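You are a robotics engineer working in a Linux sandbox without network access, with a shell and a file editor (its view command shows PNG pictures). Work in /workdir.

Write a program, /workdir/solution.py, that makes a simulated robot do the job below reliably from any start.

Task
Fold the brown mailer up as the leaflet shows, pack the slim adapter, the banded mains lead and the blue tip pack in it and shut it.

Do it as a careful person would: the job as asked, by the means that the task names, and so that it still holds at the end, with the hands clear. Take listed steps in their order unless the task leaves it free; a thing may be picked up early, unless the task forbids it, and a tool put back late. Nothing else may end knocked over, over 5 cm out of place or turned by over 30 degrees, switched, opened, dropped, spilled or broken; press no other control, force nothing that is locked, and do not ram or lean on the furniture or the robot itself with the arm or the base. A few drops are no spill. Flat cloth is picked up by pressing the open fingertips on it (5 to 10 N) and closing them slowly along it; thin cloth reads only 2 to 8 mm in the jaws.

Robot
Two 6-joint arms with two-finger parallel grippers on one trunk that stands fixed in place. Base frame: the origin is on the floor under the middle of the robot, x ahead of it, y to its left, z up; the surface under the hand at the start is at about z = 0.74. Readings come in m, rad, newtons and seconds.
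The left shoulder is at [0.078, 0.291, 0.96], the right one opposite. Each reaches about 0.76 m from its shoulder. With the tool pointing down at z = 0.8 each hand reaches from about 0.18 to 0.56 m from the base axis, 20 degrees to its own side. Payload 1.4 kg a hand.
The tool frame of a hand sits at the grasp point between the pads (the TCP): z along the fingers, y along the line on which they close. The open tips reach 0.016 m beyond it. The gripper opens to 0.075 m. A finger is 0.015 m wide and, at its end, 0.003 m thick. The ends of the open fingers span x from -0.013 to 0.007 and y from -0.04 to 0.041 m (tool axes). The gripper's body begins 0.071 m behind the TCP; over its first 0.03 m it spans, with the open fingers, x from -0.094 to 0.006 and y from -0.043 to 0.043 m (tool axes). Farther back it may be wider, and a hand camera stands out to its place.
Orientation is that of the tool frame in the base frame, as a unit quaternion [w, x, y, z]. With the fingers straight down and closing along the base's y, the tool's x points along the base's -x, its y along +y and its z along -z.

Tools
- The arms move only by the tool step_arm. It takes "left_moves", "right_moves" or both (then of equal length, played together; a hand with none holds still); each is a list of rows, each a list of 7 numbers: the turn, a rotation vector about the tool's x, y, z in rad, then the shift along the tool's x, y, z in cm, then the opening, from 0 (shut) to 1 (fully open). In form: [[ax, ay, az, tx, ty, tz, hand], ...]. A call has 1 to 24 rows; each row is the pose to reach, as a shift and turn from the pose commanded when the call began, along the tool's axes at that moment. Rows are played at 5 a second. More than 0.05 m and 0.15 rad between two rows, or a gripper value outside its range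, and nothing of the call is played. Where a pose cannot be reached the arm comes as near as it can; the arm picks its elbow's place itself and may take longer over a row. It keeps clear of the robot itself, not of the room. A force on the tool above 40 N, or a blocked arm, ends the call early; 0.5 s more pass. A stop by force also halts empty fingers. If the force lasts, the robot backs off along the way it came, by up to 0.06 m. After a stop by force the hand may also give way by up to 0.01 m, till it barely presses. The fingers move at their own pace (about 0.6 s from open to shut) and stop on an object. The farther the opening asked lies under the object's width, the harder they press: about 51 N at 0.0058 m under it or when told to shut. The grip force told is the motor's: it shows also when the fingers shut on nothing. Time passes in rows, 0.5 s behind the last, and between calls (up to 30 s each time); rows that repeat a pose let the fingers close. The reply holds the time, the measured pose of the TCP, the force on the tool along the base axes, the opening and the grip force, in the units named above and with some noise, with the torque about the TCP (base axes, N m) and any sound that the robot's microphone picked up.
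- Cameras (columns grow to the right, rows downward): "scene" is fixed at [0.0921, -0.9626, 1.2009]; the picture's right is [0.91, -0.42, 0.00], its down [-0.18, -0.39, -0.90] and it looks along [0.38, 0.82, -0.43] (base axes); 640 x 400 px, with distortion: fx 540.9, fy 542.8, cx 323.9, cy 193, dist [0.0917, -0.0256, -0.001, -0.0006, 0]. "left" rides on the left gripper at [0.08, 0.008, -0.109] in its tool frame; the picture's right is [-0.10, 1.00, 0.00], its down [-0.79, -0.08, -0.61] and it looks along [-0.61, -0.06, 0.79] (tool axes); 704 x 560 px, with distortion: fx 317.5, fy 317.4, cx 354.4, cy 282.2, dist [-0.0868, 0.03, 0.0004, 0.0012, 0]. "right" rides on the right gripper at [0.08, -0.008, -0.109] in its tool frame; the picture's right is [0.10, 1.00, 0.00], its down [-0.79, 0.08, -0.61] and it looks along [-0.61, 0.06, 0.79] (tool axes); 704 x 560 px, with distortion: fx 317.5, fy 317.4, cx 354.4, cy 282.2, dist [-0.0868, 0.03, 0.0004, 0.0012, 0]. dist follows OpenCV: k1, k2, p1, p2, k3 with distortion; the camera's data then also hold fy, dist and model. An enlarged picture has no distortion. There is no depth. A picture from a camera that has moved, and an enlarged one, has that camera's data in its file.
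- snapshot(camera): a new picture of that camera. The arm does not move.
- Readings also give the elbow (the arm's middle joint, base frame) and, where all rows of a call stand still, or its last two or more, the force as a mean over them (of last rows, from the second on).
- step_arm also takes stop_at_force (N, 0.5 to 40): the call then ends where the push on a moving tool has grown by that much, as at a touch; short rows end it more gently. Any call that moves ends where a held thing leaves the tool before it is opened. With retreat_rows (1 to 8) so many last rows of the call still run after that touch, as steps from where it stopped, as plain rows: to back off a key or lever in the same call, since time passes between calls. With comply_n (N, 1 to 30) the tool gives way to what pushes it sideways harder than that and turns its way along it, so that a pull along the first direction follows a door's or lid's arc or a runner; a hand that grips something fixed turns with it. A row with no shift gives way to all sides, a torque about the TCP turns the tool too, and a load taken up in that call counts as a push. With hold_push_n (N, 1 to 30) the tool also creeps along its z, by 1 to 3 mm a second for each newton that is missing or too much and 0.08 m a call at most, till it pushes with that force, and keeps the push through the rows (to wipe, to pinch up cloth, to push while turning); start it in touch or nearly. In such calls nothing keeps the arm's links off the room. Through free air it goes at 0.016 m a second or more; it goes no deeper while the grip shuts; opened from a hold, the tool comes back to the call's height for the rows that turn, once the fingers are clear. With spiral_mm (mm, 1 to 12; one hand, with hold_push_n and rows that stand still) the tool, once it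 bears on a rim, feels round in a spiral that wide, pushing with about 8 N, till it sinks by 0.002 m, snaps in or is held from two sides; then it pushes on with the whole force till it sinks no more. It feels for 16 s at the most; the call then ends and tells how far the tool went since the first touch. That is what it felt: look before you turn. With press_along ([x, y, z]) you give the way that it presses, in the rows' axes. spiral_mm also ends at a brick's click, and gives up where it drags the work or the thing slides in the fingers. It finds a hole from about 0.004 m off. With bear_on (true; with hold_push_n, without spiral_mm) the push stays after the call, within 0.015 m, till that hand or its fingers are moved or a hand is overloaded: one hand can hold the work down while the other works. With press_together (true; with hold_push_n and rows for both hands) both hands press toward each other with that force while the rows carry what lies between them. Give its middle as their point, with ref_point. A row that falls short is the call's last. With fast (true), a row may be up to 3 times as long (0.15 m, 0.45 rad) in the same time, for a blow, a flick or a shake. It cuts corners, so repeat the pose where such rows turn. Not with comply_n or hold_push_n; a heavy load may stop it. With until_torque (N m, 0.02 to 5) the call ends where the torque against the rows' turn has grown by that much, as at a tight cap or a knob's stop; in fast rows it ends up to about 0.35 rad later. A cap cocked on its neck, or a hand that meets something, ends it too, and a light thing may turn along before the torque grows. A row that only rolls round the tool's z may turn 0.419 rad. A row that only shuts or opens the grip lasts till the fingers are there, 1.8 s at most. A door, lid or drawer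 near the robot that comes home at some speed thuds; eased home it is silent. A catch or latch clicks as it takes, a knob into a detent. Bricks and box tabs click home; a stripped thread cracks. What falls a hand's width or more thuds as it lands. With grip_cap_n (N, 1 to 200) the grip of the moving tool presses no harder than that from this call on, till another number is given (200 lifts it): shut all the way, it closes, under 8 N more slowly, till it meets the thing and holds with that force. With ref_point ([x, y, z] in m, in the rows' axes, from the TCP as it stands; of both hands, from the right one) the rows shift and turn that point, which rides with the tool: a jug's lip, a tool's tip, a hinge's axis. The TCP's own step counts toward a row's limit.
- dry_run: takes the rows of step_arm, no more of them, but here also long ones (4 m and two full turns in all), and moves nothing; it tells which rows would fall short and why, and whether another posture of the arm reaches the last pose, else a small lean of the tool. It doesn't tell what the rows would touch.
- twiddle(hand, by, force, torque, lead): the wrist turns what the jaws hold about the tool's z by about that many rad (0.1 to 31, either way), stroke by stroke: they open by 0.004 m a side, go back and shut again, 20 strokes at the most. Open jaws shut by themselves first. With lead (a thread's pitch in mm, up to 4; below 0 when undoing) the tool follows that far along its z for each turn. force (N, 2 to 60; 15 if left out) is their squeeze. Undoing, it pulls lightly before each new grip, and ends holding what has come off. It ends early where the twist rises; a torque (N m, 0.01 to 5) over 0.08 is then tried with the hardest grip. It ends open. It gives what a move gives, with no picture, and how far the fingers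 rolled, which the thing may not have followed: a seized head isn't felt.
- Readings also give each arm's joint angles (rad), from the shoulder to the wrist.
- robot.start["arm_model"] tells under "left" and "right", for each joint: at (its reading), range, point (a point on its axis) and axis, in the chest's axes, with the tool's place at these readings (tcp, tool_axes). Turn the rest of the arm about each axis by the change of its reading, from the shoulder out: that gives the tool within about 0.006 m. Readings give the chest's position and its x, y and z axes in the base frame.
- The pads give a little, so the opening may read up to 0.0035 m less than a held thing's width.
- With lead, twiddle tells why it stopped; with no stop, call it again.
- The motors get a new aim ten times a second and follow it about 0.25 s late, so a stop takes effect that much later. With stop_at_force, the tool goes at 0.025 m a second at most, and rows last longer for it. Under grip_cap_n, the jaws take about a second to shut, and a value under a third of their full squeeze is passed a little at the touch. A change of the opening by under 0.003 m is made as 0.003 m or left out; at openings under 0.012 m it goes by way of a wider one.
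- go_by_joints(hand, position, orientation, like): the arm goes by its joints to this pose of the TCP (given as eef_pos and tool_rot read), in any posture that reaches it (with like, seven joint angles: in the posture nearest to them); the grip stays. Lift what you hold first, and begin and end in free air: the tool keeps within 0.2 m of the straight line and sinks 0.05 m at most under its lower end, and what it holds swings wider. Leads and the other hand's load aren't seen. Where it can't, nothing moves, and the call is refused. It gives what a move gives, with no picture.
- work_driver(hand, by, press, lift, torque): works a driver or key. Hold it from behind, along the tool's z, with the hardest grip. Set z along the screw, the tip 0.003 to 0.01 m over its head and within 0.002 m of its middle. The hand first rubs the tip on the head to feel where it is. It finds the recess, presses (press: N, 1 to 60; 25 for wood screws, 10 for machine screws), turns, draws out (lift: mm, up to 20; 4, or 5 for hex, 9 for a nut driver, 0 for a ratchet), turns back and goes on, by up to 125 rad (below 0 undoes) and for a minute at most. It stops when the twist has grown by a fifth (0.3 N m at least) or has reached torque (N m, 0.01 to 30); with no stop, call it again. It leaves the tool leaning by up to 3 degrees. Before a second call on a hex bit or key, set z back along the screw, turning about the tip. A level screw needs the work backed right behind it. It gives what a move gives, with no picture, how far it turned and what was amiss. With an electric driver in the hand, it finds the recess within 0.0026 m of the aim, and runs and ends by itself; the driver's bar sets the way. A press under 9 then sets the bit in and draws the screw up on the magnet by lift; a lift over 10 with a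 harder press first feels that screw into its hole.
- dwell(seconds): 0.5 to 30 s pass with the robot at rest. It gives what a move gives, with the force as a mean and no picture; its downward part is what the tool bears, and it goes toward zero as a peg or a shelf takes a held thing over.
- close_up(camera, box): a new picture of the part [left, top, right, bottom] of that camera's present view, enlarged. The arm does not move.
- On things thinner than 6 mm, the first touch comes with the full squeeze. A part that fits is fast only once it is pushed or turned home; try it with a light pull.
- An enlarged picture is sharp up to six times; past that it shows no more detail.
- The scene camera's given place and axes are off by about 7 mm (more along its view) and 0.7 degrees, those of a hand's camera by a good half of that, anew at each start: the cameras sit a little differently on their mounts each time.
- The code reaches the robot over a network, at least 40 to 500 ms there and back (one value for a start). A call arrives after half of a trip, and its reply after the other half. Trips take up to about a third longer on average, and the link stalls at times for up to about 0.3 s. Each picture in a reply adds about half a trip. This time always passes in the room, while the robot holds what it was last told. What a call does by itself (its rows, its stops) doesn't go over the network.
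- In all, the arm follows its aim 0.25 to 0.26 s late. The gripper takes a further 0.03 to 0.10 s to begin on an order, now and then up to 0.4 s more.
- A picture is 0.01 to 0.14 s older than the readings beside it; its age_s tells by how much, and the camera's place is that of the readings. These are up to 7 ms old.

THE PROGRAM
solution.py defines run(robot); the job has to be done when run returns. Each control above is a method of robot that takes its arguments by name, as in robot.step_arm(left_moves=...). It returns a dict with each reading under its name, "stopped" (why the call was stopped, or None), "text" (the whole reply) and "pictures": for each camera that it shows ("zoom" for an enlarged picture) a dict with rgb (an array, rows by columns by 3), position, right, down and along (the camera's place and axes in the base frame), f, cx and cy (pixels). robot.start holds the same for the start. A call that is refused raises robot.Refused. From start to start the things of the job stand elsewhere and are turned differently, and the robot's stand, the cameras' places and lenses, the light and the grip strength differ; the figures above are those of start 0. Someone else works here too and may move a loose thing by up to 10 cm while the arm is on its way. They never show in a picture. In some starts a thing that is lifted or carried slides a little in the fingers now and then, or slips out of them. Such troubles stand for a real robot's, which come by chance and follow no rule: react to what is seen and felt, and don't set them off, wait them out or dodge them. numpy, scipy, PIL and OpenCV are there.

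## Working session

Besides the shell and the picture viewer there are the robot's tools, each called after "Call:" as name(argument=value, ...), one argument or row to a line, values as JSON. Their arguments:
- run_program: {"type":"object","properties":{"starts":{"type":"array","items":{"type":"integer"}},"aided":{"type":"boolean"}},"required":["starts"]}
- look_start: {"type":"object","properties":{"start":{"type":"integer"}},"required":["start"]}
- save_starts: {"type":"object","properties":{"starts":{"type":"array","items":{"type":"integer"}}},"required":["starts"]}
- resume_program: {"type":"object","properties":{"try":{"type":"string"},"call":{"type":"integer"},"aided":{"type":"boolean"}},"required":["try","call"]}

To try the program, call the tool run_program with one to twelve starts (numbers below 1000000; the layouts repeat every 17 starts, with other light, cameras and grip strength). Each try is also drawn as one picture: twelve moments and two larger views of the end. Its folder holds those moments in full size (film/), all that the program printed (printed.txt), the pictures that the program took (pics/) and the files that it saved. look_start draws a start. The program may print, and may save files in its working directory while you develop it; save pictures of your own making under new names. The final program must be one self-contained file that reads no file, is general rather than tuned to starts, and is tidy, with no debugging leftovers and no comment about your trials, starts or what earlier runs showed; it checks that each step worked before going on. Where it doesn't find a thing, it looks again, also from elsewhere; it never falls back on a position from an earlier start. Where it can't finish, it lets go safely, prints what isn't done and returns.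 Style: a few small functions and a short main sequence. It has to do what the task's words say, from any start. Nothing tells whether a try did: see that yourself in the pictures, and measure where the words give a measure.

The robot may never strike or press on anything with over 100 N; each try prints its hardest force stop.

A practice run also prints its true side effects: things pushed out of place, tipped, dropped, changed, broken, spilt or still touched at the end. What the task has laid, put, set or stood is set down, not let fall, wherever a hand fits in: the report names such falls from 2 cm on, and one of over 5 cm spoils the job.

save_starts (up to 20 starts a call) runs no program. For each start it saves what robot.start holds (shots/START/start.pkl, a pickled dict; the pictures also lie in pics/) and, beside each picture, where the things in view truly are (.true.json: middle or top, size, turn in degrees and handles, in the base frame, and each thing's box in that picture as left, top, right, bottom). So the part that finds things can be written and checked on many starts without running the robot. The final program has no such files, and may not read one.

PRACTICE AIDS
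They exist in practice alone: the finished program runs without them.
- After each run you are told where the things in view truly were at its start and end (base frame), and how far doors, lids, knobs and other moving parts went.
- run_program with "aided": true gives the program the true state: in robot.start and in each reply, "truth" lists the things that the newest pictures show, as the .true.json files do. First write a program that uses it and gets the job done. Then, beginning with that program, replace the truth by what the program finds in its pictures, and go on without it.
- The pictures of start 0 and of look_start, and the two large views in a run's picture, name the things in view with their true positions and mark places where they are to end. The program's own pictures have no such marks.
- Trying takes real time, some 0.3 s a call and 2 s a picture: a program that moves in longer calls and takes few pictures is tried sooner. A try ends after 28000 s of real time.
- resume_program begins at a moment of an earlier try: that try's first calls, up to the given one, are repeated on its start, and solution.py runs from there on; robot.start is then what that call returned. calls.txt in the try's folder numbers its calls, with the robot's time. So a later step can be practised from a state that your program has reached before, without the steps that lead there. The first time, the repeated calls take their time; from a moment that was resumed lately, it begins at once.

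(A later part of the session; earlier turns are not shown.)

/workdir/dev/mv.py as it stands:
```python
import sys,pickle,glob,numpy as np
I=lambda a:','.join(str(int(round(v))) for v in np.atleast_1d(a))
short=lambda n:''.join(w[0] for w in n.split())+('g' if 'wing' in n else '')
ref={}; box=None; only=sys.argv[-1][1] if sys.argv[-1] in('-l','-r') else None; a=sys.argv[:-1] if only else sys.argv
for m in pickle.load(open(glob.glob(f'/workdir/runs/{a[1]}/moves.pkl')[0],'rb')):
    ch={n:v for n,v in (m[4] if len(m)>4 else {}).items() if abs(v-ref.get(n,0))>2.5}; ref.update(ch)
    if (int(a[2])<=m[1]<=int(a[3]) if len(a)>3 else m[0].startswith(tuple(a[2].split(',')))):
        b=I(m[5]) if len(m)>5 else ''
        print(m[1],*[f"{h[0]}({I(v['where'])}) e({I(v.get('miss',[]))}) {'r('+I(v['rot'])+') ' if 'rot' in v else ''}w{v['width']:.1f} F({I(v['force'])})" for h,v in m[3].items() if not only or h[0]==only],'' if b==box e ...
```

Call:
run_program(
  starts=[10,3,15,11,14,16],
  aided=true,
)

```text
start 10: the program ran to its end; ended at 932 s after 602 calls; force stops 0; side effects: sample box flap is still touched; picture: runs/106_start10/film.png
truly, at the start (base frame, m): brown mailer middle [0.269, 0.052, 0.741], turned -103.0 degrees; slim adapter middle [0.318, 0.469, 0.753], turned 101.0 degrees; brown mailer inside top [0.273, 0.051, 0.743], turned -103.0 degrees; banded mains lead middle [0.508, 0.243, 0.749], turned 123.0 degrees; blue tip pack middle [0.32, -0.291, 0.749], turned 89.0 degrees; brown mailer left inner wall middle [0.317, 0.258, 0.741], turned to 0.0 degrees (shut 90.0, open 0.0); brown mailer right outer wall middle [0.238, -0.082, 0.741], turned to 0.0 degrees (shut 90.0, open 0.0); brown mailer left wall top middle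 [0.309, 0.222, 0.741], turned to 0.0 degrees (shut 90.0, open 0.0); brown mailer right back ear middle [0.334, -0.095, 0.741], turned to 0.0 degrees (shut 90.0, open 0.0); brown mailer right wall top middle [0.23, -0.119, 0.741], turned to 0.0 degrees (shut 90.0, open 0.0); brown mailer left outer wall middle [0.3, 0.186, 0.741], turned to 0.0 degrees (shut 90.0, open 0.0); brown mailer back wall middle [0.365, 0.03, 0.741], turned to -0.0 degrees (shut 90.0, open 0.0); brown mailer right inner wall middle [0.221, -0.154, 0.741], turned to 0.0 degrees (shut 90.0, open 0.0); brown mailer right front ear middle [0.146, -0.052, 0.741], turned to -0.0 degrees (shut 90.0, open 0.0); brown mailer left front ear middle [0.204, 0.199, 0.741], turned to -0.0 degrees (shut 90.0, open 0.0); brown mailer front wall middle [0.174, 0.074, 0.741], turned to 0.0 degrees (shut 90.0, open 0.0)
truly, at the end (base frame, m): brown mailer middle [0.315, -0.067, 0.741], turned -149.0 degrees; slim adapter middle [0.362, -0.047, 0.756], turned -61.0 degrees; banded mains lead middle [0.317, -0.066, 0.752], turned 123.0 degrees; blue tip pack middle [0.264, -0.078, 0.752], turned 120.0 degrees; brown mailer tuck flap middle [0.329, -0.09, 0.947], turned to 59.7 degrees (shut 90.0, open 0.0); brown mailer lid middle [0.346, -0.118, 0.872], turned to 6.0 degrees (shut 90.0, open 0.0); brown mailer right lid wing middle [0.258, -0.142, 0.87], turned to 100.5 degrees (shut 90.0, open 0.0); brown mailer left lid wing middle [0.408, -0.051, 0.87], turned to 100.3 degrees (shut 90.0, open 0.0); brown mailer right wall top middle [0.229, -0.118, 0.81], turned to 82.0 degrees (shut 90.0, open 0.0); brown mailer back wall middle [0.348, -0.122, 0.776], turned to 88.9 degrees (shut 90.0, open 0.0);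 brown mailer left wall top middle [0.401, -0.015, 0.81], turned to 81.9 degrees (shut 90.0, open 0.0); brown mailer right inner wall middle [0.232, -0.116, 0.777], turned to 97.3 degrees (shut 90.0, open 0.0); brown mailer right back ear middle [0.248, -0.149, 0.775], turned to 89.6 degrees (shut 90.0, open 0.0); brown mailer right outer wall middle [0.226, -0.12, 0.776], turned to 89.6 degrees (shut 90.0, open 0.0); brown mailer front wall middle [0.282, -0.012, 0.775], turned to 89.6 degrees (shut 90.0, open 0.0); brown mailer left inner wall middle [0.397, -0.017, 0.777], turned to 97.4 degrees (shut 90.0, open 0.0)
truly, parts that move: brown mailer left inner wall turns from 90 (shut) to 0 (open) degrees: 0 at the start, 0 to 108.6 on the way, 97.4 at the end; brown mailer right outer wall turns from 90 (shut) to 0 (open) degrees: 0 at the start, -0.1 to 90.4 on the way, 89.6 at the end; brown mailer left wall top turns from 90 (shut) to 0 (open) degrees: 0 at the start, -0.9 to 99.5 on the way, 81.9 at the end; brown mailer right back ear turns from 90 (shut) to 0 (open) degrees: 0 at the start, -0.1 to 172 on the way, 89.6 at the end; brown mailer right wall top turns from 90 (shut) to 0 (open) degrees: 0 at the start, -1 to 99.2 on the way, 82 at the end; brown mailer left outer wall turns from 90 (shut) to 0 (open) degrees: 0 at the start, -0.1 to 90.4 on the way, 89.7 at the end; brown mailer back wall turns from 90 (shut) to 0 (open) degrees: -0 at the start, -0.1 to 91.1 on the way, 88.9 at the end; brown mailer right inner wall turns from 90 (shut) to 0 (open) degrees: 0 at the start, 0 to 109.9 on the way, 97.3 at the end
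cal 0.4 | set adapter 29 0,-25,15,0 ok off 1,-3,-2 tilt0 | close_in failed lead 36 523,240,123>561,290,112 | set lead 51 180,-25,15,0 ok off 2,2,5 tilt0 | set pack 66 180,0,15,0 ok off 5,5,0 tilt0 | drag -49,76,14 | cal 0.7 | drag 2,0,3 | cal 0.7
station 365,80 at 368,81,-92 gauge 11,-2,-1 [8, 10, 10]
2 riw14 | 3 rbe14 | 4 liw19 | 5 lbe18 | 6 f12 | 7 f42 | 7#1 f86 rfe-36 lfe-36 | 8 f82 rfe85 | 9 f75 lfe84 | 10 f86 | 11 rbe42 | 11#1 rbe90 | 12 lbe91 | 13 b90 moved 0,3,-3 | 361 click, click | 13 row90 rwt61 riw98 moved -4,-2,-2 | 14 b91 | 403 click, click | 14 low90 lwt70 liw98 !rwt81 | set adapter 428 0,-25,15,0 ok off 4,0,0 tilt0 | 15  !rwt81 | set lead 447 180,-25,15,0 NO off 5,-4,3 tilt0 | 16  !rwt81 | set pack 475 180,0,15,0 ok off 4,-1,0 tilt0 | 17  !rwt81 | 18 rwg56 lwg59 !rwt82 | 19 lwg92 !rwt82 !rwg92 | 19#1 lwg96 !rwt82 !rwg98 | 19#2 lwg98 !rwt82 !rwg100 | 19#3 rwg97 lwg102 !rwt82 | 20 t56 !rwt82 | 21 l5 t60 moved 145,-34,-56 !rwt82
lower_lid: a place is out of the left hand's reach
21#1 l5 !rwt82
lower_lid: a place is out of the left hand's reach
21#2 l5 !rwt82
lower_lid: a place is out of the left hand's reach
21#3 l5 !rwt82
lower_lid: a place is out of the left hand's reach
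21#4 l5 !rwt82
Stopped because the lid would not fold. The mailer is not shut.
t 932 calls 602 real 1027

start 3: the program ran to its end; ended at 318 s after 176 calls; force stops 0; side effects: none; picture: runs/106_start3/film.png
truly, at the start (base frame, m): brown mailer middle [0.364, 0.133, 0.741], turned -55.0 degrees; slim adapter middle [0.296, 0.535, 0.753], turned -3.0 degrees; brown mailer inside top [0.368, 0.135, 0.743], turned -55.0 degrees; banded mains lead middle [0.319, 0.426, 0.749], turned 30.0 degrees; blue tip pack middle [0.304, -0.165, 0.749], turned 117.0 degrees; brown mailer front wall middle [0.284, 0.077, 0.741], turned to 0.0 degrees (shut 90.0, open 0.0); brown mailer right front ear middle [0.358, -0.028, 0.741], turned to -0.0 degrees (shut 90.0, open 0.0); brown mailer left back ear middle [0.371, 0.294, 0.741], turned to 0.0 degrees (shut 90.0, open 0.0); brown mailer left lid wing middle [0.458, 0.34, 0.741], turned to 0.0 degrees (shut 90.0, open 0.0); brown mailer left inner wall middle [0.244, 0.307, 0.741], turned to 0.0 degrees (shut 90.0, open 0.0); brown mailer left wall top middle [0.265, 0.276, 0.741], turned to 0.0 degrees (shut 90.0, open 0.0); brown mailer left outer wall middle [0.286, 0.246, 0.741], turned to 0.0 degrees (shut 90.0, open 0.0); brown mailer right outer wall middle [0.443, 0.02, 0.741], turned to 0.0 degrees (shut 90.0, open 0.0); brown mailer left front ear middle [0.212, 0.183, 0.741], turned to -0.0 degrees (shut 90.0, open 0.0); brown mailer right wall top middle [0.464, -0.011, 0.741], turned to 0.0 degrees (shut 90.0, open 0.0); tape measure middle [0.395, 0.625, 0.773], turned -20.0 degrees
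truly, at the end (base frame, m): brown mailer middle [0.362, 0.101, 0.742], turned -88.0 degrees; slim adapter middle [0.296, 0.535, 0.753], turned -3.0 degrees; brown mailer inside top [0.366, 0.101, 0.743], turned -88.0 degrees; banded mains lead middle [0.449, 0.497, 0.749], turned -32.0 degrees; blue tip pack middle [0.341, -0.355, 0.749], turned 89.0 degrees; brown mailer left inner wall middle [0.354, 0.311, 0.75], turned to 16.0 degrees (shut 90.0, open 0.0); brown mailer left wall top middle [0.355, 0.276, 0.742], turned to -0.7 degrees (shut 90.0, open 0.0); brown mailer left outer wall middle [0.357, 0.238, 0.742], turned to 0.1 degrees (shut 90.0, open 0.0); brown mailer right inner wall middle [0.37, -0.11, 0.748], turned to 9.9 degrees (shut 90.0, open 0.0); brown mailer left front ear middle [0.261, 0.226, 0.742], turned to 0.1 degrees (shut 90.0, open 0.0); brown mailer right wall top middle [0.369, -0.074, 0.742], turned to 0.4 degrees (shut 90.0, open 0.0); brown mailer right front ear middle [0.271, -0.031, 0.742], turned to 0.0 degrees (shut 90.0, open 0.0); brown mailer right outer wall middle [0.368, -0.036, 0.742], turned to -0.0 degrees (shut 90.0, open 0.0); brown mailer left back ear middle [0.454, 0.233, 0.742], turned to 0.3 degrees (shut 90.0, open 0.0); brown mailer front wall middle [0.265, 0.097, 0.742], turned to 0.1 degrees (shut 90.0, open 0.0); brown mailer right back ear middle [0.464, -0.023, 0.749], turned to 14.1 degrees (shut 90.0, open 0.0)
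truly, parts that move: brown mailer front wall turns from 90 (shut) to 0 (open) degrees: 0 at the start, 0 to 0.2 on the way, 0.1 at the end; brown mailer right front ear turns from 90 (shut) to 0 (open) degrees: -0 at the start, -0 to -0 on the way, 0 at the end; brown mailer left back ear turns from 90 (shut) to 0 (open) degrees: 0 at the start, -0.1 to 0.8 on the way, 0.3 at the end; brown mailer left lid wing turns from 90 (shut) to 0 (open) degrees: 0 at the start, 0 to 0.2 on the way, 0.2 at the end; brown mailer left inner wall turns from 90 (shut) to 0 (open) degrees: 0 at the start, 0 to 42.4 on the way, 16 at the end; brown mailer left wall top turns from 90 (shut) to 0 (open) degrees: 0 at the start, -0.7 to 1.7 on the way, -0.7 at the end; brown mailer left outer wall turns from 90 (shut) to 0 (open) degrees: 0 at the start, -0.1 to 0.2 on the way, 0.1 at the end; brown mailer right outer wall turns from 90 (shut) to 0 (open) degrees: 0 at the start, -0.1 to 0.2 on the way, -0 at the end
cal 0.5 | set lead 28 0,0,15,0 ok off -5,-4,-1 tilt0 | set pack 43 180,0,15,0 ok off 5,1,0 tilt0 | drag 42,-37,-36 | cal 0.8 | drag 6,-9,-3 | cal 0.7
station 365,80 at 367,82,-89 gauge 5,2,1 [8, 10, 10]
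2 f4 riw11 | 3 rbe14 | 4 liw18 | 5 lbe1 | 5#1 lbe0 | 5#2 lbe2 | 5#3 lbe2 | 5#4 lbe0
Stopped because the left back ear would not fold. The mailer is not folded, not packed, not shut.
t 318 calls 176 real 335

start 15: the program ran to its end; ended at 973 s after 581 calls; force stops 2, the hardest at 40 N; side effects: sample box lid is still touched; sample box flap is still touched; picture: runs/106_start15/film.png
truly, at the start (base frame, m): brown mailer middle [0.364, 0.13, 0.741], turned -119.0 degrees; slim adapter middle [0.307, 0.48, 0.753], turned -176.0 degrees; brown mailer inside top [0.367, 0.128, 0.743], turned -119.0 degrees; banded mains lead middle [0.466, 0.464, 0.749], turned 108.0 degrees; blue tip pack middle [0.368, -0.137, 0.749], turned 19.0 degrees; brown mailer right outer wall middle [0.297, 0.009, 0.741], turned to 0.0 degrees (shut 90.0, open 0.0); brown mailer right wall top middle [0.279, -0.023, 0.741], turned to 0.0 degrees (shut 90.0, open 0.0); brown mailer left front ear middle [0.341, 0.289, 0.741], turned to -0.0 degrees (shut 90.0, open 0.0); brown mailer right inner wall middle [0.261, -0.056, 0.741], turned to 0.0 degrees (shut 90.0, open 0.0); brown mailer right front ear middle [0.217, 0.064, 0.741], turned to -0.0 degrees (shut 90.0, open 0.0); brown mailer right back ear middle [0.386, -0.03, 0.741], turned to 0.0 degrees (shut 90.0, open 0.0); brown mailer left outer wall middle [0.43, 0.25, 0.741], turned to 0.0 degrees (shut 90.0, open 0.0); brown mailer left wall top middle [0.448, 0.283, 0.741], turned to 0.0 degrees (shut 90.0, open 0.0); brown mailer front wall middle [0.278, 0.177, 0.741], turned to 0.0 degrees (shut 90.0, open 0.0); brown mailer left inner wall middle [0.466, 0.315, 0.741], turned to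 0.0 degrees (shut 90.0, open 0.0); brown mailer back wall middle [0.45, 0.082, 0.741], turned to -0.0 degrees (shut 90.0, open 0.0)
truly, at the end (base frame, m): brown mailer middle [0.331, -0.048, 0.741], turned -148.0 degrees; slim adapter middle [0.378, -0.027, 0.756], turned 122.0 degrees; brown mailer inside top [0.333, -0.051, 0.743], turned -148.0 degrees; banded mains lead middle [0.332, -0.049, 0.752], turned -55.0 degrees; blue tip pack middle [0.28, -0.067, 0.752], turned -58.0 degrees; brown mailer tuck flap middle [0.352, -0.082, 0.954], turned to 49.4 degrees (shut 90.0, open 0.0); brown mailer right lid wing middle [0.277, -0.129, 0.872], turned to 97.0 degrees (shut 90.0, open 0.0); brown mailer lid middle [0.366, -0.103, 0.872], turned to 2.2 degrees (shut 90.0, open 0.0); brown mailer left lid wing middle [0.427, -0.034, 0.872], turned to 96.9 degrees (shut 90.0, open 0.0); brown mailer right wall top middle [0.246, -0.102, 0.81], turned to 81.3 degrees (shut 90.0, open 0.0); brown mailer back wall middle [0.366, -0.103, 0.776], turned to 88.7 degrees (shut 90.0, open 0.0); brown mailer right back ear middle [0.266, -0.132, 0.775], turned to 89.6 degrees (shut 90.0, open 0.0); brown mailer right inner wall middle [0.25, -0.1, 0.777], turned to 98.0 degrees (shut 90.0, open 0.0); brown mailer right outer wall middle [0.244, -0.103, 0.776], turned to 89.6 degrees (shut 90.0, open 0.0); brown mailer left wall top middle [0.416, 0.005, 0.81], turned to 79.1 degrees (shut 90.0, open 0.0); brown mailer front wall middle [0.297, 0.006, 0.775], turned to 89.6 degrees (shut 90.0, open 0.0)
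truly, parts that move: brown mailer right outer wall turns from 90 (shut) to 0 (open) degrees: 0 at the start, -0.1 to 90.4 on the way, 89.6 at the end; brown mailer right wall top turns from 90 (shut) to 0 (open) degrees: 0 at the start, -1 to 99 on the way, 81.3 at the end; brown mailer left front ear turns from 90 (shut) to 0 (open) degrees: -0 at the start, -76.8 to 161.9 on the way, 89.6 at the end; brown mailer right inner wall turns from 90 (shut) to 0 (open) degrees: 0 at the start, 0 to 108.9 on the way, 98 at the end; brown mailer right front ear turns from 90 (shut) to 0 (open) degrees: -0 at the start, -76.8 to 161.3 on the way, 89.6 at the end; brown mailer right back ear turns from 90 (shut) to 0 (open) degrees: 0 at the start, -0.1 to 172 on the way, 89.6 at the end; brown mailer left outer wall turns from 90 (shut) to 0 (open) degrees: 0 at the start, -0.1 to 90.4 on the way, 89.7 at the end; brown mailer left wall top turns from 90 (shut) to 0 (open) degrees: 0 at the start, -1.4 to 88.3 on the way, 79.1 at the end
cal 0.4 | set adapter 28 0,-25,15,0 ok off -4,1,-179 tilt0 | set lead 43 0,-25,15,0 ok off -3,-7,-1 tilt0 | set pack 58 0,0,15,0 ok off -4,-2,0 tilt0 | drag 46,22,29 | cal 0.6 | drag 12,1,6 | cal 0.7
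station 365,80 at 368,83,-91 gauge 5,1,0 [8, 10, 10]
2 riw16 | 3 rbe14 | 4 liw15 | 5 lbe5 | 5#1 lbe18 | 6 f10 | 7 f42 | 7#1 f86 rfe-36 lfe-36 | 8 f82 rfe86 | 9 f74 lfe86 | STOP 252 14 (right hand): the force on the tool passed its limit
right_front: stopped in row 14 (right hand): the force on the tool passed its limit at 40 N (the readings are from after the stop); the commanded pose is now the measured one
10 f74 moved -7,5,-1 | 10#1 f86 | 11 rbe92 | 12 lbe91 | 13 b90 | STOP 353 5 (left hand): the force on the tool passed its limit a
fold_side: stopped in row 5 (left hand): the force on the tool passed its limit at 40 N (the readings are from after the stop); the commanded pose is now the measured one
13 b84 row89 rwt64 riw95 moved -1,-5,-2 !riw104 | 14 b84 !riw105 | 397 click, click | 14 low90 lwt71 liw98 | set adapter 422 0,-25,15,0 ok off 4,0,-180 tilt0 | 15  | set lead 441 0,-25,15,0 NO off -2,2,2 tilt0 | 16  | set pack 468 0,0,15,0 ok off 2,-1,0 tilt0 | 17  | 18 rwg58 lwg63 !lwg57 | 491 click, click | 19 rwg88 lwg84 !rwg93 !lwg92 RELOOK | 19#1 lwg91 !rwg98 !lwg98 RELOOK | 20 l5 t62 | 21 l7 t48 moved 138,-27,-56 !l2
lower_lid: a place is out of the left hand's reach
21#1 l7 !l2
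lower_lid: a place is out of the left hand's reach
21#2 l7 !l2
lower_lid: a place is out of the left hand's reach
21#3 l7 !l2
lower_lid: a place is out of the left hand's reach
21#4 l7 !l2
Stopped because the lid would not fold. The mailer is not shut.
t 973 calls 581 real 1040

start 11: the program ran to its end; ended at 918 s after 558 calls; force stops 0; side effects: sample box flap is still touched; picture: runs/106_start11/film.png
truly, at the start (base frame, m): brown mailer middle [0.439, -0.039, 0.741], turned -54.0 degrees; slim adapter middle [0.465, 0.253, 0.753], turned -102.0 degrees; brown mailer inside top [0.442, -0.036, 0.743], turned -54.0 degrees; banded mains lead middle [0.601, 0.313, 0.749], turned -100.0 degrees; blue tip pack middle [0.418, -0.324, 0.749], turned -166.0 degrees; brown mailer left inner wall middle [0.314, 0.133, 0.741], turned to 0.0 degrees (shut 90.0, open 0.0); brown mailer left front ear middle [0.285, 0.009, 0.741], turned to -0.0 degrees (shut 90.0, open 0.0); brown mailer left wall top middle [0.336, 0.103, 0.741], turned to 0.0 degrees (shut 90.0, open 0.0); brown mailer front wall middle [0.359, -0.096, 0.741], turned to 0.0 degrees (shut 90.0, open 0.0); brown mailer left outer wall middle [0.358, 0.073, 0.741], turned to 0.0 degrees (shut 90.0, open 0.0); brown mailer left back ear middle [0.441, 0.122, 0.741], turned to 0.0 degrees (shut 90.0, open 0.0); brown mailer right front ear middle [0.436, -0.2, 0.741], turned to -0.0 degrees (shut 90.0, open 0.0); brown mailer left lid wing middle [0.528, 0.171, 0.741], turned to 0.0 degrees (shut 90.0, open 0.0); brown mailer back wall middle [0.518, 0.019, 0.741], turned to -0.0 degrees (shut 90.0, open 0.0); brown mailer right outer wall middle [0.519, -0.15, 0.741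], turned to 0.0 degrees (shut 90.0, open 0.0); brown mailer right wall top middle [0.541, -0.18, 0.741], turned to 0.0 degrees (shut 90.0, open 0.0)
truly, at the end (base frame, m): brown mailer middle [0.332, -0.156, 0.741], turned -151.0 degrees; slim adapter middle [0.378, -0.13, 0.756], turned 118.0 degrees; banded mains lead middle [0.336, -0.159, 0.752], turned 123.0 degrees; blue tip pack middle [0.28, -0.169, 0.752], turned 119.0 degrees; brown mailer tuck flap middle [0.346, -0.18, 0.946], turned to 61.8 degrees (shut 90.0, open 0.0); brown mailer lid middle [0.362, -0.209, 0.872], turned to 5.4 degrees (shut 90.0, open 0.0); brown mailer left lid wing middle [0.429, -0.143, 0.871], turned to 93.3 degrees (shut 90.0, open 0.0); brown mailer right lid wing middle [0.27, -0.23, 0.871], turned to 93.8 degrees (shut 90.0, open 0.0); brown mailer left wall top middle [0.42, -0.108, 0.81], turned to 82.4 degrees (shut 90.0, open 0.0); brown mailer right wall top middle [0.245, -0.204, 0.81], turned to 84.4 degrees (shut 90.0, open 0.0); brown mailer back wall middle [0.364, -0.213, 0.776], turned to 89.0 degrees (shut 90.0, open 0.0); brown mailer front wall middle [0.302, -0.1, 0.775], turned to 89.6 degrees (shut 90.0, open 0.0); brown mailer left inner wall middle [0.417, -0.11, 0.777], turned to 97.0 degrees (shut 90.0, open 0.0); brown mailer left outer wall middle [0.423, -0.106, 0.776], turned to 89.6 degrees (shut 90.0, open 0.0); brown mailer right outer wall middle [0.242, -0.206, 0.776], turned to 89.6 degrees (shut 90.0, open 0.0); brown mailer left front ear middle [0.403, -0.077, 0.774], turned to 89.6 degrees (shut 90.0, open 0.0)
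truly, parts that move: brown mailer left inner wall turns from 90 (shut) to 0 (open) degrees: 0 at the start, 0 to 104.4 on the way, 97 at the end; brown mailer left front ear turns from 90 (shut) to 0 (open) degrees: -0 at the start, -76.9 to 163.2 on the way, 89.6 at the end; brown mailer left wall top turns from 90 (shut) to 0 (open) degrees: 0 at the start, -0.8 to 99.3 on the way, 82.4 at the end; brown mailer front wall turns from 90 (shut) to 0 (open) degrees: 0 at the start, 0 to 161 on the way, 89.6 at the end; brown mailer left outer wall turns from 90 (shut) to 0 (open) degrees: 0 at the start, -0.1 to 90.4 on the way, 89.6 at the end; brown mailer left back ear turns from 90 (shut) to 0 (open) degrees: 0 at the start, 0 to 172 on the way, 89.6 at the end; brown mailer right front ear turns from 90 (shut) to 0 (open) degrees: -0 at the start, -76.9 to 163.2 on the way, 89.6 at the end; brown mailer left lid wing turns from 90 (shut) to 0 (open) degrees: 0 at the start, 0 to 172 on the way, 93.3 at the end
cal 0.5 | set adapter 28 0,-25,15,0 ok off 3,-4,180 tilt0 | set lead 43 0,-25,15,8 ok off -2,-4,-179 tilt0 | set pack 58 0,0,15,0 ok off -3,-3,-179 tilt0 | drag -58,-22,-37 | cal 0.7 | drag -8,-13,-5 | cal 0.7
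station 385,0 at 389,-1,-89 gauge -3,3,0 [8, 10, 10]
2 riw14 | 3 rbe14 | 4 liw15 | 5 lbe16 | 6 f11 | 7 f46 | 7#1 f86 rfe-36 lfe-37 | 8 f81 rfe86 | 9 f72 lfe86 | 10 f87 | 11 rbe90 | 12 lbe17 | 12#1 lbe90 | 13 b90 | STOP 347 2 (right hand): the held thing left the tool; the comma | 351 click, click
  SHORT 13.fold_side:r 357 left hand out of reach, : row 1 (row 1: the arm can't take that pose from this posture; short by 0.0 m and 0.087 rad)
fold_side: an arm fell short
13 row90 rwt64 riw100 moved 0,-1,-3 | 14 b90 | 402 click, click | 14 low90 lwt78 liw82 !liw98 | set adapter 425 0,-25,15,0 ok off -1,1,-180 tilt0 | 15  !liw98 | set lead 444 0,-25,15,0 NO off 3,6,-175 tilt0 | 16  !liw98 | set pack 464 0,0,15,0 ok off 0,-2,-180 tilt0 | 17  !liw98 | 18 rwg60 lwg59 !liw98 RELOOK | 19 rwg93 lwg94 !liw98 RELOOK | 20 t62 !liw98 | 21 f83 l9 t56 moved 153,-51,-60 ERR 2,11,0 !f90 !t63 !liw97
lower_lid: a place is out of the left hand's reach
21#1 l10 ERR 2,13,-1 !f90 !l5 !t62 !liw97
lower_lid: a place is out of the left hand's reach
21#2 f72 l14 moved -1,10,0 ERR 2,22,-1 !f90 !l5 !t62 !liw97
lower_lid: a place is out of the left hand's reach
21#3 f22 l20 t50 moved 0,15,-1 ERR 1,38,-2 !f90 !l5 !t62 !liw97
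lower_lid: a place is out of the left hand's reach
21#4 f18 l23 t44 moved 0,7,0 ERR 1,44,-2 !f90 !l5 !t62 !liw97
Stopped because the lid would not fold. The mailer is not shut.
t 918 calls 558 real 942

start 14: the program ran to its end; ended at 1003 s after 528 calls; force stops 0; side effects: sample box lid is still touched; sample box flap is still touched; picture: runs/106_start14/film.png
truly, at the start (base frame, m): brown mailer middle [0.412, 0.002, 0.741], turned -98.0 degrees; slim adapter middle [0.333, 0.317, 0.753], turned -158.0 degrees; brown mailer inside top [0.416, 0.001, 0.743], turned -98.0 degrees; banded mains lead middle [0.585, 0.225, 0.749], turned 165.0 degrees; blue tip pack middle [0.345, -0.379, 0.749], turned 79.0 degrees; brown mailer right front ear middle [0.299, -0.113, 0.741], turned to -0.0 degrees (shut 90.0, open 0.0); brown mailer front wall middle [0.315, 0.015, 0.741], turned to 0.0 degrees (shut 90.0, open 0.0); brown mailer right outer wall middle [0.394, -0.135, 0.741], turned to 0.0 degrees (shut 90.0, open 0.0); brown mailer left front ear middle [0.333, 0.142, 0.741], turned to -0.0 degrees (shut 90.0, open 0.0); brown mailer right wall top middle [0.389, -0.172, 0.741], turned to 0.0 degrees (shut 90.0, open 0.0); brown mailer right inner wall middle [0.384, -0.208, 0.741], turned to 0.0 degrees (shut 90.0, open 0.0); brown mailer left wall top middle [0.436, 0.175, 0.741], turned to 0.0 degrees (shut 90.0, open 0.0); brown mailer left outer wall middle [0.43, 0.138, 0.741], turned to 0.0 degrees (shut 90.0, open 0.0); brown mailer left inner wall middle [0.44, 0.211, 0.741], turned to 0.0 degrees (shut 90.0, open 0.0); brown mailer right back ear middle [0.491, -0.139, 0.741], turned to 0.0 degrees (shut 90.0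, open 0.0); brown mailer back wall middle [0.509, -0.012, 0.741], turned to -0.0 degrees (shut 90.0, open 0.0)
truly, at the end (base frame, m): brown mailer middle [0.351, -0.093, 0.741], turned -149.0 degrees; slim adapter middle [0.398, -0.068, 0.756], turned 123.0 degrees; brown mailer inside top [0.353, -0.097, 0.743], turned -149.0 degrees; banded mains lead middle [0.346, -0.096, 0.752], turned 120.0 degrees; blue tip pack middle [0.294, -0.105, 0.752], turned 119.0 degrees; brown mailer tuck flap middle [0.373, -0.13, 0.953], turned to 51.7 degrees (shut 90.0, open 0.0); brown mailer lid middle [0.384, -0.15, 0.872], turned to 1.0 degrees (shut 90.0, open 0.0); brown mailer right lid wing middle [0.294, -0.175, 0.873], turned to 93.6 degrees (shut 90.0, open 0.0); brown mailer left lid wing middle [0.449, -0.082, 0.873], turned to 93.0 degrees (shut 90.0, open 0.0); brown mailer right wall top middle [0.264, -0.144, 0.81], turned to 82.2 degrees (shut 90.0, open 0.0); brown mailer back wall middle [0.384, -0.149, 0.776], turned to 88.5 degrees (shut 90.0, open 0.0); brown mailer right back ear middle [0.283, -0.175, 0.775], turned to 89.6 degrees (shut 90.0, open 0.0); brown mailer right inner wall middle [0.268, -0.142, 0.777], turned to 97.2 degrees (shut 90.0, open 0.0); brown mailer right outer wall middle [0.262, -0.146, 0.776], turned to 89.6 degrees (shut 90.0, open 0.0); brown mailer right front ear middle [0.246, -0.114, 0.774], turned to 89.6 degrees (shut 90.0, open 0.0); brown mailer left wall top middle [0.437, -0.042, 0.81], turned to 82.1 degrees (shut 90.0, open 0.0)
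truly, parts that move: brown mailer right front ear turns from 90 (shut) to 0 (open) degrees: -0 at the start, -76.8 to 162.1 on the way, 89.6 at the end; brown mailer front wall turns from 90 (shut) to 0 (open) degrees: 0 at the start, 0 to 161 on the way, 89.6 at the end; brown mailer right outer wall turns from 90 (shut) to 0 (open) degrees: 0 at the start, -0.1 to 90.4 on the way, 89.6 at the end; brown mailer left front ear turns from 90 (shut) to 0 (open) degrees: -0 at the start, -76.8 to 161.4 on the way, 89.6 at the end; brown mailer right wall top turns from 90 (shut) to 0 (open) degrees: 0 at the start, -1.2 to 99.4 on the way, 82.2 at the end; brown mailer right inner wall turns from 90 (shut) to 0 (open) degrees: 0 at the start, 0 to 110 on the way, 97.2 at the end; brown mailer left wall top turns from 90 (shut) to 0 (open) degrees: 0 at the start, -1.5 to 99.4 on the way, 82.1 at the end; brown mailer left outer wall turns from 90 (shut) to 0 (open) degrees: 0 at the start, 0 to 90.4 on the way, 89.6 at the end
cal 0.8 | set adapter 28 0,0,15,0 ok off -14,-4,179 tilt0 | set lead 43 180,-25,15,0 ok off 1,9,0 tilt0 | drag -44,-41,9 | cal 0.7 | drag 14,-5,-1 | cal 0.6
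station 372,40 at 374,44,-89 gauge -10,10,1 [8, 10, 10]
2 riw17 | 3 rbe12 | 4 liw12 | 5 lbe13 | 6 f8 | 7 f42 | 7#1 f88 rfe-38 lfe-38 | 8 f82 rfe91 | 9 f76 lfe86 | 10 f88 | 11 rbe93 | 12 lbe91 | 13 b88 ERR -4,4,0 | STOP 313 2 (right hand): the held thing left the tool; the comma | 318 click, click | 13 row90 rwt64 riw100 moved 5,0,-3 | 14 b90 | 362 click, click | 14 low90 lwt80 liw85 !liw98 | set adapter 388 0,-25,15,0 ok off 4,0,179 tilt0 | 15  !liw98 | close_in failed lead 397 281,519,179>252,527,3 | set lead 412 0,-25,15,0 NO off -3,1,180 tilt0 | 16#1  !liw98 | set pack 440 180,0,15,0 ok off -2,2,0 tilt0 | 17  !liw98 | 18 rwg60 lwg59 !liw98 | 19 rwg94 lwg96 !liw98 | 20 t60 !liw98 | 21 l-0 t50 moved 118,-28,-59 ERR 0,3,-1 !liw97
lower_lid: a place is out of the left hand's reach
21#1 l-0 ERR 0,2,-1 !liw97
lower_lid: a place is out of the left hand's reach
21#2 l-0 ERR 0,2,-1 !liw97
lower_lid: a place is out of the left hand's reach
21#3 l-0 ERR 0,2,-1 !liw97
lower_lid: a place is out of the left hand's reach
21#4 l-0 ERR 0,2,-1 !liw97
Stopped because the lid would not fold. The mailer is not shut.
t 1003 calls 528 real 1045

start 16: the program ran to its end; ended at 1045 s after 529 calls; force stops 0; side effects: sample box flap is still touched; picture: runs/106_start16/film.png
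truly, at the start (base frame, m): brown mailer middle [0.239, 0.024, 0.741], turned -89.0 degrees; slim adapter middle [0.406, 0.391, 0.753], turned 133.0 degrees; brown mailer inside top [0.243, 0.024, 0.743], turned -89.0 degrees; banded mains lead middle [0.566, 0.18, 0.749], turned -178.0 degrees; blue tip pack middle [0.362, -0.246, 0.749], turned 77.0 degrees; brown mailer left back ear middle [0.333, 0.155, 0.741], turned to 0.0 degrees (shut 90.0, open 0.0); brown mailer right outer wall middle [0.242, -0.113, 0.741], turned to 0.0 degrees (shut 90.0, open 0.0); brown mailer left wall top middle [0.235, 0.199, 0.741], turned to 0.0 degrees (shut 90.0, open 0.0); brown mailer left inner wall middle [0.235, 0.236, 0.741], turned to 0.0 degrees (shut 90.0, open 0.0); brown mailer left lid wing middle [0.432, 0.146, 0.741], turned to 0.0 degrees (shut 90.0, open 0.0); brown mailer left outer wall middle [0.236, 0.162, 0.741], turned to 0.0 degrees (shut 90.0, open 0.0); brown mailer right wall top middle [0.243, -0.151, 0.741], turned to 0.0 degrees (shut 90.0, open 0.0); brown mailer right back ear middle [0.339, -0.103, 0.741], turned to 0.0 degrees (shut 90.0, open 0.0); brown mailer right inner wall middle [0.244, -0.187, 0.741], turned to 0.0 degrees (shut 90.0, open 0.0); brown mailer right front ear middle [0.145, -0.107, 0.741], turned to -0.0 degrees (shut 90.0, open 0.0); brown mailer back wall middle [0.337, 0.026, 0.741], turned to -0.0 degrees (shut 90.0, open 0.0)
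truly, at the end (base frame, m): brown mailer middle [0.334, -0.133, 0.741], turned -152.0 degrees; slim adapter middle [0.377, -0.114, 0.756], turned 115.0 degrees; banded mains lead middle [0.333, -0.138, 0.752], turned 119.0 degrees; blue tip pack middle [0.283, -0.147, 0.752], turned -60.0 degrees; brown mailer tuck flap middle [0.345, -0.155, 0.945], turned to 61.9 degrees (shut 90.0, open 0.0); brown mailer lid middle [0.361, -0.185, 0.872], turned to 6.8 degrees (shut 90.0, open 0.0); brown mailer right lid wing middle [0.269, -0.206, 0.87], turned to 92.0 degrees (shut 90.0, open 0.0); brown mailer left lid wing middle [0.43, -0.12, 0.87], turned to 91.9 degrees (shut 90.0, open 0.0); brown mailer right wall top middle [0.245, -0.18, 0.81], turned to 81.6 degrees (shut 90.0, open 0.0); brown mailer left wall top middle [0.422, -0.086, 0.81], turned to 82.5 degrees (shut 90.0, open 0.0); brown mailer back wall middle [0.364, -0.19, 0.776], turned to 88.9 degrees (shut 90.0, open 0.0); brown mailer front wall middle [0.303, -0.076, 0.775], turned to 89.7 degrees (shut 90.0, open 0.0); brown mailer right inner wall middle [0.248, -0.178, 0.777], turned to 97.7 degrees (shut 90.0, open 0.0); brown mailer left inner wall middle [0.419, -0.088, 0.777], turned to 96.8 degrees (shut 90.0, open 0.0); brown mailer right outer wall middle [0.242, -0.182, 0.776], turned to 89.6 degrees (shut 90.0, open 0.0); brown mailer left outer wall middle [0.425, -0.084, 0.776], turned to 89.6 degrees (shut 90.0, open 0.0)
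truly, parts that move: brown mailer left back ear turns from 90 (shut) to 0 (open) degrees: 0 at the start, -0.1 to 172 on the way, 89.6 at the end; brown mailer right outer wall turns from 90 (shut) to 0 (open) degrees: 0 at the start, -0.1 to 90.4 on the way, 89.6 at the end; brown mailer left wall top turns from 90 (shut) to 0 (open) degrees: 0 at the start, -1 to 99.3 on the way, 82.5 at the end; brown mailer left inner wall turns from 90 (shut) to 0 (open) degrees: 0 at the start, 0 to 107.9 on the way, 96.8 at the end; brown mailer left lid wing turns from 90 (shut) to 0 (open) degrees: 0 at the start, 0 to 172 on the way, 91.9 at the end; brown mailer left outer wall turns from 90 (shut) to 0 (open) degrees: 0 at the start, -0.1 to 90.4 on the way, 89.6 at the end; brown mailer right wall top turns from 90 (shut) to 0 (open) degrees: 0 at the start, -1.4 to 98.7 on the way, 81.6 at the end; brown mailer right back ear turns from 90 (shut) to 0 (open) degrees: 0 at the start, -0.1 to 172 on the way, 89.6 at the end
cal 0.6 | set adapter 28 180,-25,15,0 ok off 11,-2,0 tilt0 | set lead 43 0,-25,15,0 ok off 2,-5,-177 tilt0 | set pack 59 0,0,15,0 ok off -5,2,0 tilt0 | drag 6,148,-2 | cal 0.8
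station 380,20 at 371,22,-91 gauge -4,-1,-1 [8, 10]
2 riw3 | 2#1 riw16 | 3 rbe10 | 4 liw16 | 5 lbe12 | 6 f12 | 7 f44 | 7#1 f88 rfe-36 lfe-38 | 8 f82 rfe88 | 9 f76 lfe87 | 10 f88 | 11 rbe93 | 12 lbe92 | 13 b90 | 321 click, click | 13 row90 rwt66 riw98 moved -1,3,-2 ERR -1,6,0 | 14 b90 | 364 click, click | STOP 365 3 (left hand): the held thing left the tool; the comman | 14 low90 lwt78 liw98 | set adapter 391 180,-25,15,0 ok off -1,3,-1 tilt0 | 15  | set lead 410 0,-25,15,0 NO off 1,1,-177 tilt0 | 16  | set pack 438 0,0,15,0 ok off 3,0,1 tilt0 | 17  | 18 rwg59 lwg58 | 19 rwg95 lwg96 | 20 t60 | STOP 490 1 (right hand): the held thing left the tool; the comma | 21 f76 l13 t56 moved 156,-35,-62 ERR 2,18,0 !f90 !l7 !t62
lower_lid: a place is out of the left hand's reach
21#1 l13 ERR 1,18,-1 !f90 !l7 !t62
lower_lid: a place is out of the left hand's reach
21#2 f60 l20 t41 moved 0,15,1 ERR 1,33,0 !f90 !l7 !t62
lower_lid: a place is out of the left hand's reach
21#3 f20 l25 moved -2,8,-2 ERR 0,41,-2 !f90 !l7 !t62
lower_lid: a place is out of the left hand's reach
21#4 l26 ERR 1,42,-2 !f90 !l7 !t62
Stopped because the lid would not fold. The mailer is not shut.
t 1045 calls 529 real 1017
```

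```bash
cd /workdir/dev; for r in 106_start16 106_start14; do python3 mv.py $r 20.,21. | cut -c1-130 | sed -n '1,16p'; done
```

```text
469 r(1,56,263) e(0,6,-3) r(1,0,-1) w75.0 F(-4,-2,-3) [-1,-1,-1]
470 r(0,59,224) e(1,2,-1) r(0,0,0) w75.0 F(-4,-5,-2) 
471 r(2,58,224) e(2,0,-1) r(0,0,0) w2.1 F(-3,-4,0) [0,1,-1] t9
472 r(0,31,195) e(0,-1,-1) r(0,0,-1) w2.1 F(0,2,5) [0,0,0] t84
473 r(1,22,182) e(1,1,0) r(0,-1,0) w16.8 F(0,1,8)  l6 t88
474 r(2,23,163) e(1,1,4) r(1,0,0) w38.2 F(-3,0,5)  t115
475 r(-3,40,220) e(-3,3,10) r(2,1,0) w37.5 F(-1,1,-2)  l1 t60
476 r(192,-11,236) e(2,9,6) r(2,0,-1) w37.5 F(0,0,-3) 
477 l(192,-38,202) e(-1,3,2) r(0,0,0) w75.0 F(-2,0,-1) r(167,-32,200) e(-1,-1,0) r(0,0,1) w75.0 F(-5,-2,-3) 
480 l(38,87,36) e(-3,-1,4) r(1,1,0) w0.0 F(-6,1,2) [-2,0,-1]
481 l(42,71,26) e(0,2,1) r(0,1,0) w0.0 F(6,0,-3) [-2,-2,0]
482 r(-33,57,242) e(2,0,-1) r(0,0,0) w43.9 F(-4,-5,-2) 
483 r(-30,52,228) e(3,1,0) r(0,0,0) w43.9 F(5,3,2) 
484 l(41,70,26) e(-1,1,1) r(0,1,0) w0.0 F(6,0,-3) r(-32,30,208) e(1,-4,-4) r(-1,0,0) w54.7 F(-3,-3,0)  l10 t73
485 l(41,70,26) e(-1,1,1) r(0,1,0) w0.0 F(6,1,-3) r(-33,-4,185) e(2,-1,-1) r(0,0,0) w57.5 F(5,3,3)  l23 t84
486 l(40,70,26) e(-2,1,1) r(1,1,0) w0.0 F(7,0,-3) r(-30,-32,141) e(4,-4,-3) r(-1,-1,0) w66.7 F(3,3,2)  l40 t90
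471 r(-1,56,262) e(-2,6,-4) r(1,0,-1) w75.0 F(-4,-3,-3) [1,-1,0]
472 r(-1,58,222) e(0,1,-3) r(0,0,0) w75.0 F(-5,-4,-2) 
473 r(0,57,223) e(0,-1,-2) r(0,0,0) w2.1 F(-3,-4,0) [1,1,0] t9
474 r(0,31,195) e(0,-1,-1) r(0,0,0) w2.1 F(0,1,5) [1,0,0] t84
475 r(0,22,183) e(0,1,1) r(0,0,0) w16.5 F(0,0,8)  l6 t88
476 r(1,23,161) e(0,1,2) r(0,0,0) w37.6 F(-3,0,4)  t119
477 r(-2,37,215) e(-2,1,5) r(1,1,0) w37.0 F(-1,1,-3)  l-1 t61
478 r(193,-15,232) e(3,5,2) r(1,-1,-1) w37.0 F(0,-1,-3) 
479 l(188,-43,202) e(1,1,2) r(0,0,0) w74.7 F(-3,1,0) r(171,-44,200) e(-2,0,0) r(0,0,0) w75.0 F(-4,-1,-2) 
482 l(40,81,31) e(-1,-6,-2) r(0,0,1) w0.0 F(1,0,1) [0,-1,0]
483 l(40,72,26) e(-2,3,1) r(1,0,0) w0.0 F(7,0,-3) [0,-3,1]
484 r(-37,60,239) e(-2,0,-5) r(0,0,0) w44.1 F(-4,-4,-3) 
485 r(-32,55,227) e(0,1,-2) r(0,0,0) w44.1 F(5,3,2) 
486 l(39,72,26) e(-3,3,1) r(1,0,0) w0.0 F(6,0,-2) r(-34,30,208) e(-1,-5,-4) r(-2,0,0) w54.9 F(-4,-3,-1)  l9 t72
487 l(39,72,26) e(-3,3,1) r(1,0,0) w0.0 F(6,0,-2) r(-33,-2,184) e(2,1,-1) r(0,0,0) w58.0 F(5,4,3)  l14 t92
488 l(39,71,26) e(-3,2,1) r(1,0,0) w0.0 F(5,0,-2) r(-34,-10,162) e(0,18,17) r(4,1,-1) w65.0 F(4,0,7)  l20 t96
```

```bash
cd /workdir/dev; for r in 106_start16 106_start14 106_start10; do python3 mv.py $r 21. | cut -c1-130 | sed -n '5,18p' | sed 's/^\([0-9]*\) l(.*) r(\([-0-9]*,[-0-9]*,[-0-9]*\)) e/\1 r(\2) e/'; echo; done
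```

```text
484 r(-32,30,208) e(1,-4,-4) r(-1,0,0) w54.7 F(-3,-3,0)  l10 t73
485 r(-33,-4,185) e(2,-1,-1) r(0,0,0) w57.5 F(5,3,3)  l23 t84
486 r(-30,-32,141) e(4,-4,-3) r(-1,-1,0) w66.7 F(3,3,2)  l40 t90
487 r(-29,-17,126) e(4,4,-2) r(1,0,-1) w73.8 F(-5,-3,2)  t106
488 r(-35,5,122) e(0,20,6) r(4,0,-1) w72.0 F(-6,-2,3)  l24 t114
489 r(-34,16,127) e(1,32,11) r(9,-1,0) w52.7 F(4,4,4) [-3,-3,-1] l17 t130 rwg92 lwg9
490 r(-34,18,127) e() w51.7 F(-1,2,2) [-2,-3,-1]
491 r(-37,7,120) e(-3,30,18) r(8,0,0) w53.1 F(4,2,5) [-1,-4,-1] l23
492 r(-38,-3,108) e(-6,23,25) r(7,0,0) w56.6 F(2,2,9)  l34 t126
493 r(-38,0,119) e(-4,40,29) r(10,1,-3) w75.0 F(-3,-4,13)  l21 t82 liw97
494 r(-41,-1,117) e(-5,44,41) r(10,2,-4) w75.0 F(-2,-4,23) 
495 r(-42,-5,123) e(-8,36,35) r(9,3,-2) w75.0 F(0,-3,3) [-3,-7,0] t79
496 r(-37,-33,160) e(-2,9,2) r(1,1,1) w75.0 F(0,-1,-3) [0,-38,1] l14 t71
497 l(197,26,130) e(-3,-4,5) r(-1,0,0) w0.0 F(3,0,0) 

486 r(-34,30,208) e(-1,-5,-4) r(-2,0,0) w54.9 F(-4,-3,-1)  l9 t72
487 r(-33,-2,184) e(2,1,-1) r(0,0,0) w58.0 F(5,4,3)  l14 t92
488 r(-34,-10,162) e(0,18,17) r(4,1,-1) w65.0 F(4,0,7)  l20 t96
489 r(-35,4,136) e(-2,24,8) r(5,1,-2) w74.3 F(-3,-3,2) [0,-5,2] l13 t66
490 r(-38,15,130) e(-2,30,14) r(6,2,-2) w73.9 F(-4,-3,4)  l6 t88
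491 r(-40,15,131) e(-4,31,15) r(7,2,-1) w58.7 F(4,2,5) [0,-15,2] l3 t93
492 r(-40,4,125) e(-6,26,23) r(7,1,1) w58.5 F(2,1,9) [-2,-18,0] l12
493 r(-41,-6,114) e(-8,20,31) r(8,0,2) w58.7 F(1,1,12) [-4,-17,-1] l23
494 r(-40,0,123) e(-6,41,33) r(10,2,-3) w75.0 F(-3,-5,14)  l8
495 r(-42,-2,120) e(-6,44,44) r(10,2,-3) w75.0 F(-1,-6,23) 
496 r(-45,-5,127) e(-11,36,39) r(9,3,-2) w75.0 F(-2,-2,6) [-5,-21,2] t90
497 r(-36,-32,160) e(-1,10,2) r(2,1,0) w75.0 F(1,0,-2) [0,-37,3] t61
498 l(201,29,131) e(-1,-1,7) r(0,0,0) w0.0 F(4,1,0)  l11
499 r(169,-41,202) e(-3,4,2) r(1,1,0) w75.0 F(2,1,-1) [115,-29,-57] l1 t52

560 r(-32,30,209) e(1,-5,-3) r(-1,0,0) w54.4 F(-4,-5,-1)  l9 t72
561 r(-32,-8,183) e(2,-4,-3) r(-1,0,0) w57.4 F(5,4,3)  l20 t86
562 r(-33,-29,149) e(1,-1,4) r(1,0,0) w67.0 F(3,3,4)  l34 t92
563 r(-31,-6,136) e(2,14,7) r(3,1,-1) w74.1 F(-3,-4,2)  l25 t96
564 r(-33,6,124) e(2,21,8) r(4,2,-2) w70.3 F(-5,-3,2) [0,-4,1] l20 t113
565 r(-38,7,130) e(-2,24,13) r(5,2,-1) w64.5 F(3,2,5) [-3,-3,0] l18
566 r(-38,-3,120) e(-4,19,18) r(5,2,1) w64.3 F(2,3,7) [-5,-5,-1] l27
567 r(-41,-14,108) e(-9,13,25) r(5,2,2) w64.3 F(1,3,9) [-7,-8,-3] l37
568 r(-40,-6,119) e(-6,34,30) r(9,2,-2) w75.0 F(-2,-6,11) [-7,-7,-3] l22 t77
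569 r(-42,-8,118) e(-6,37,42) r(10,3,-2) w75.0 F(0,-5,21) 
570 r(-42,-11,124) e(-8,30,36) r(8,4,-1) w75.0 F(0,-3,2) [-7,-14,-1] l19
571 r(-35,-34,164) e(0,8,6) r(2,2,1) w75.0 F(0,-1,-2) [-1,-36,-1] l15 t67
572 l(200,27,132) e(-2,-3,8) r(-1,0,-1) w0.0 F(3,1,1) 
573 r(175,-33,201) e(0,3,1) r(1,1,1) w75.0 F(4,3,2) [144,-35,-56] l6 t60
```

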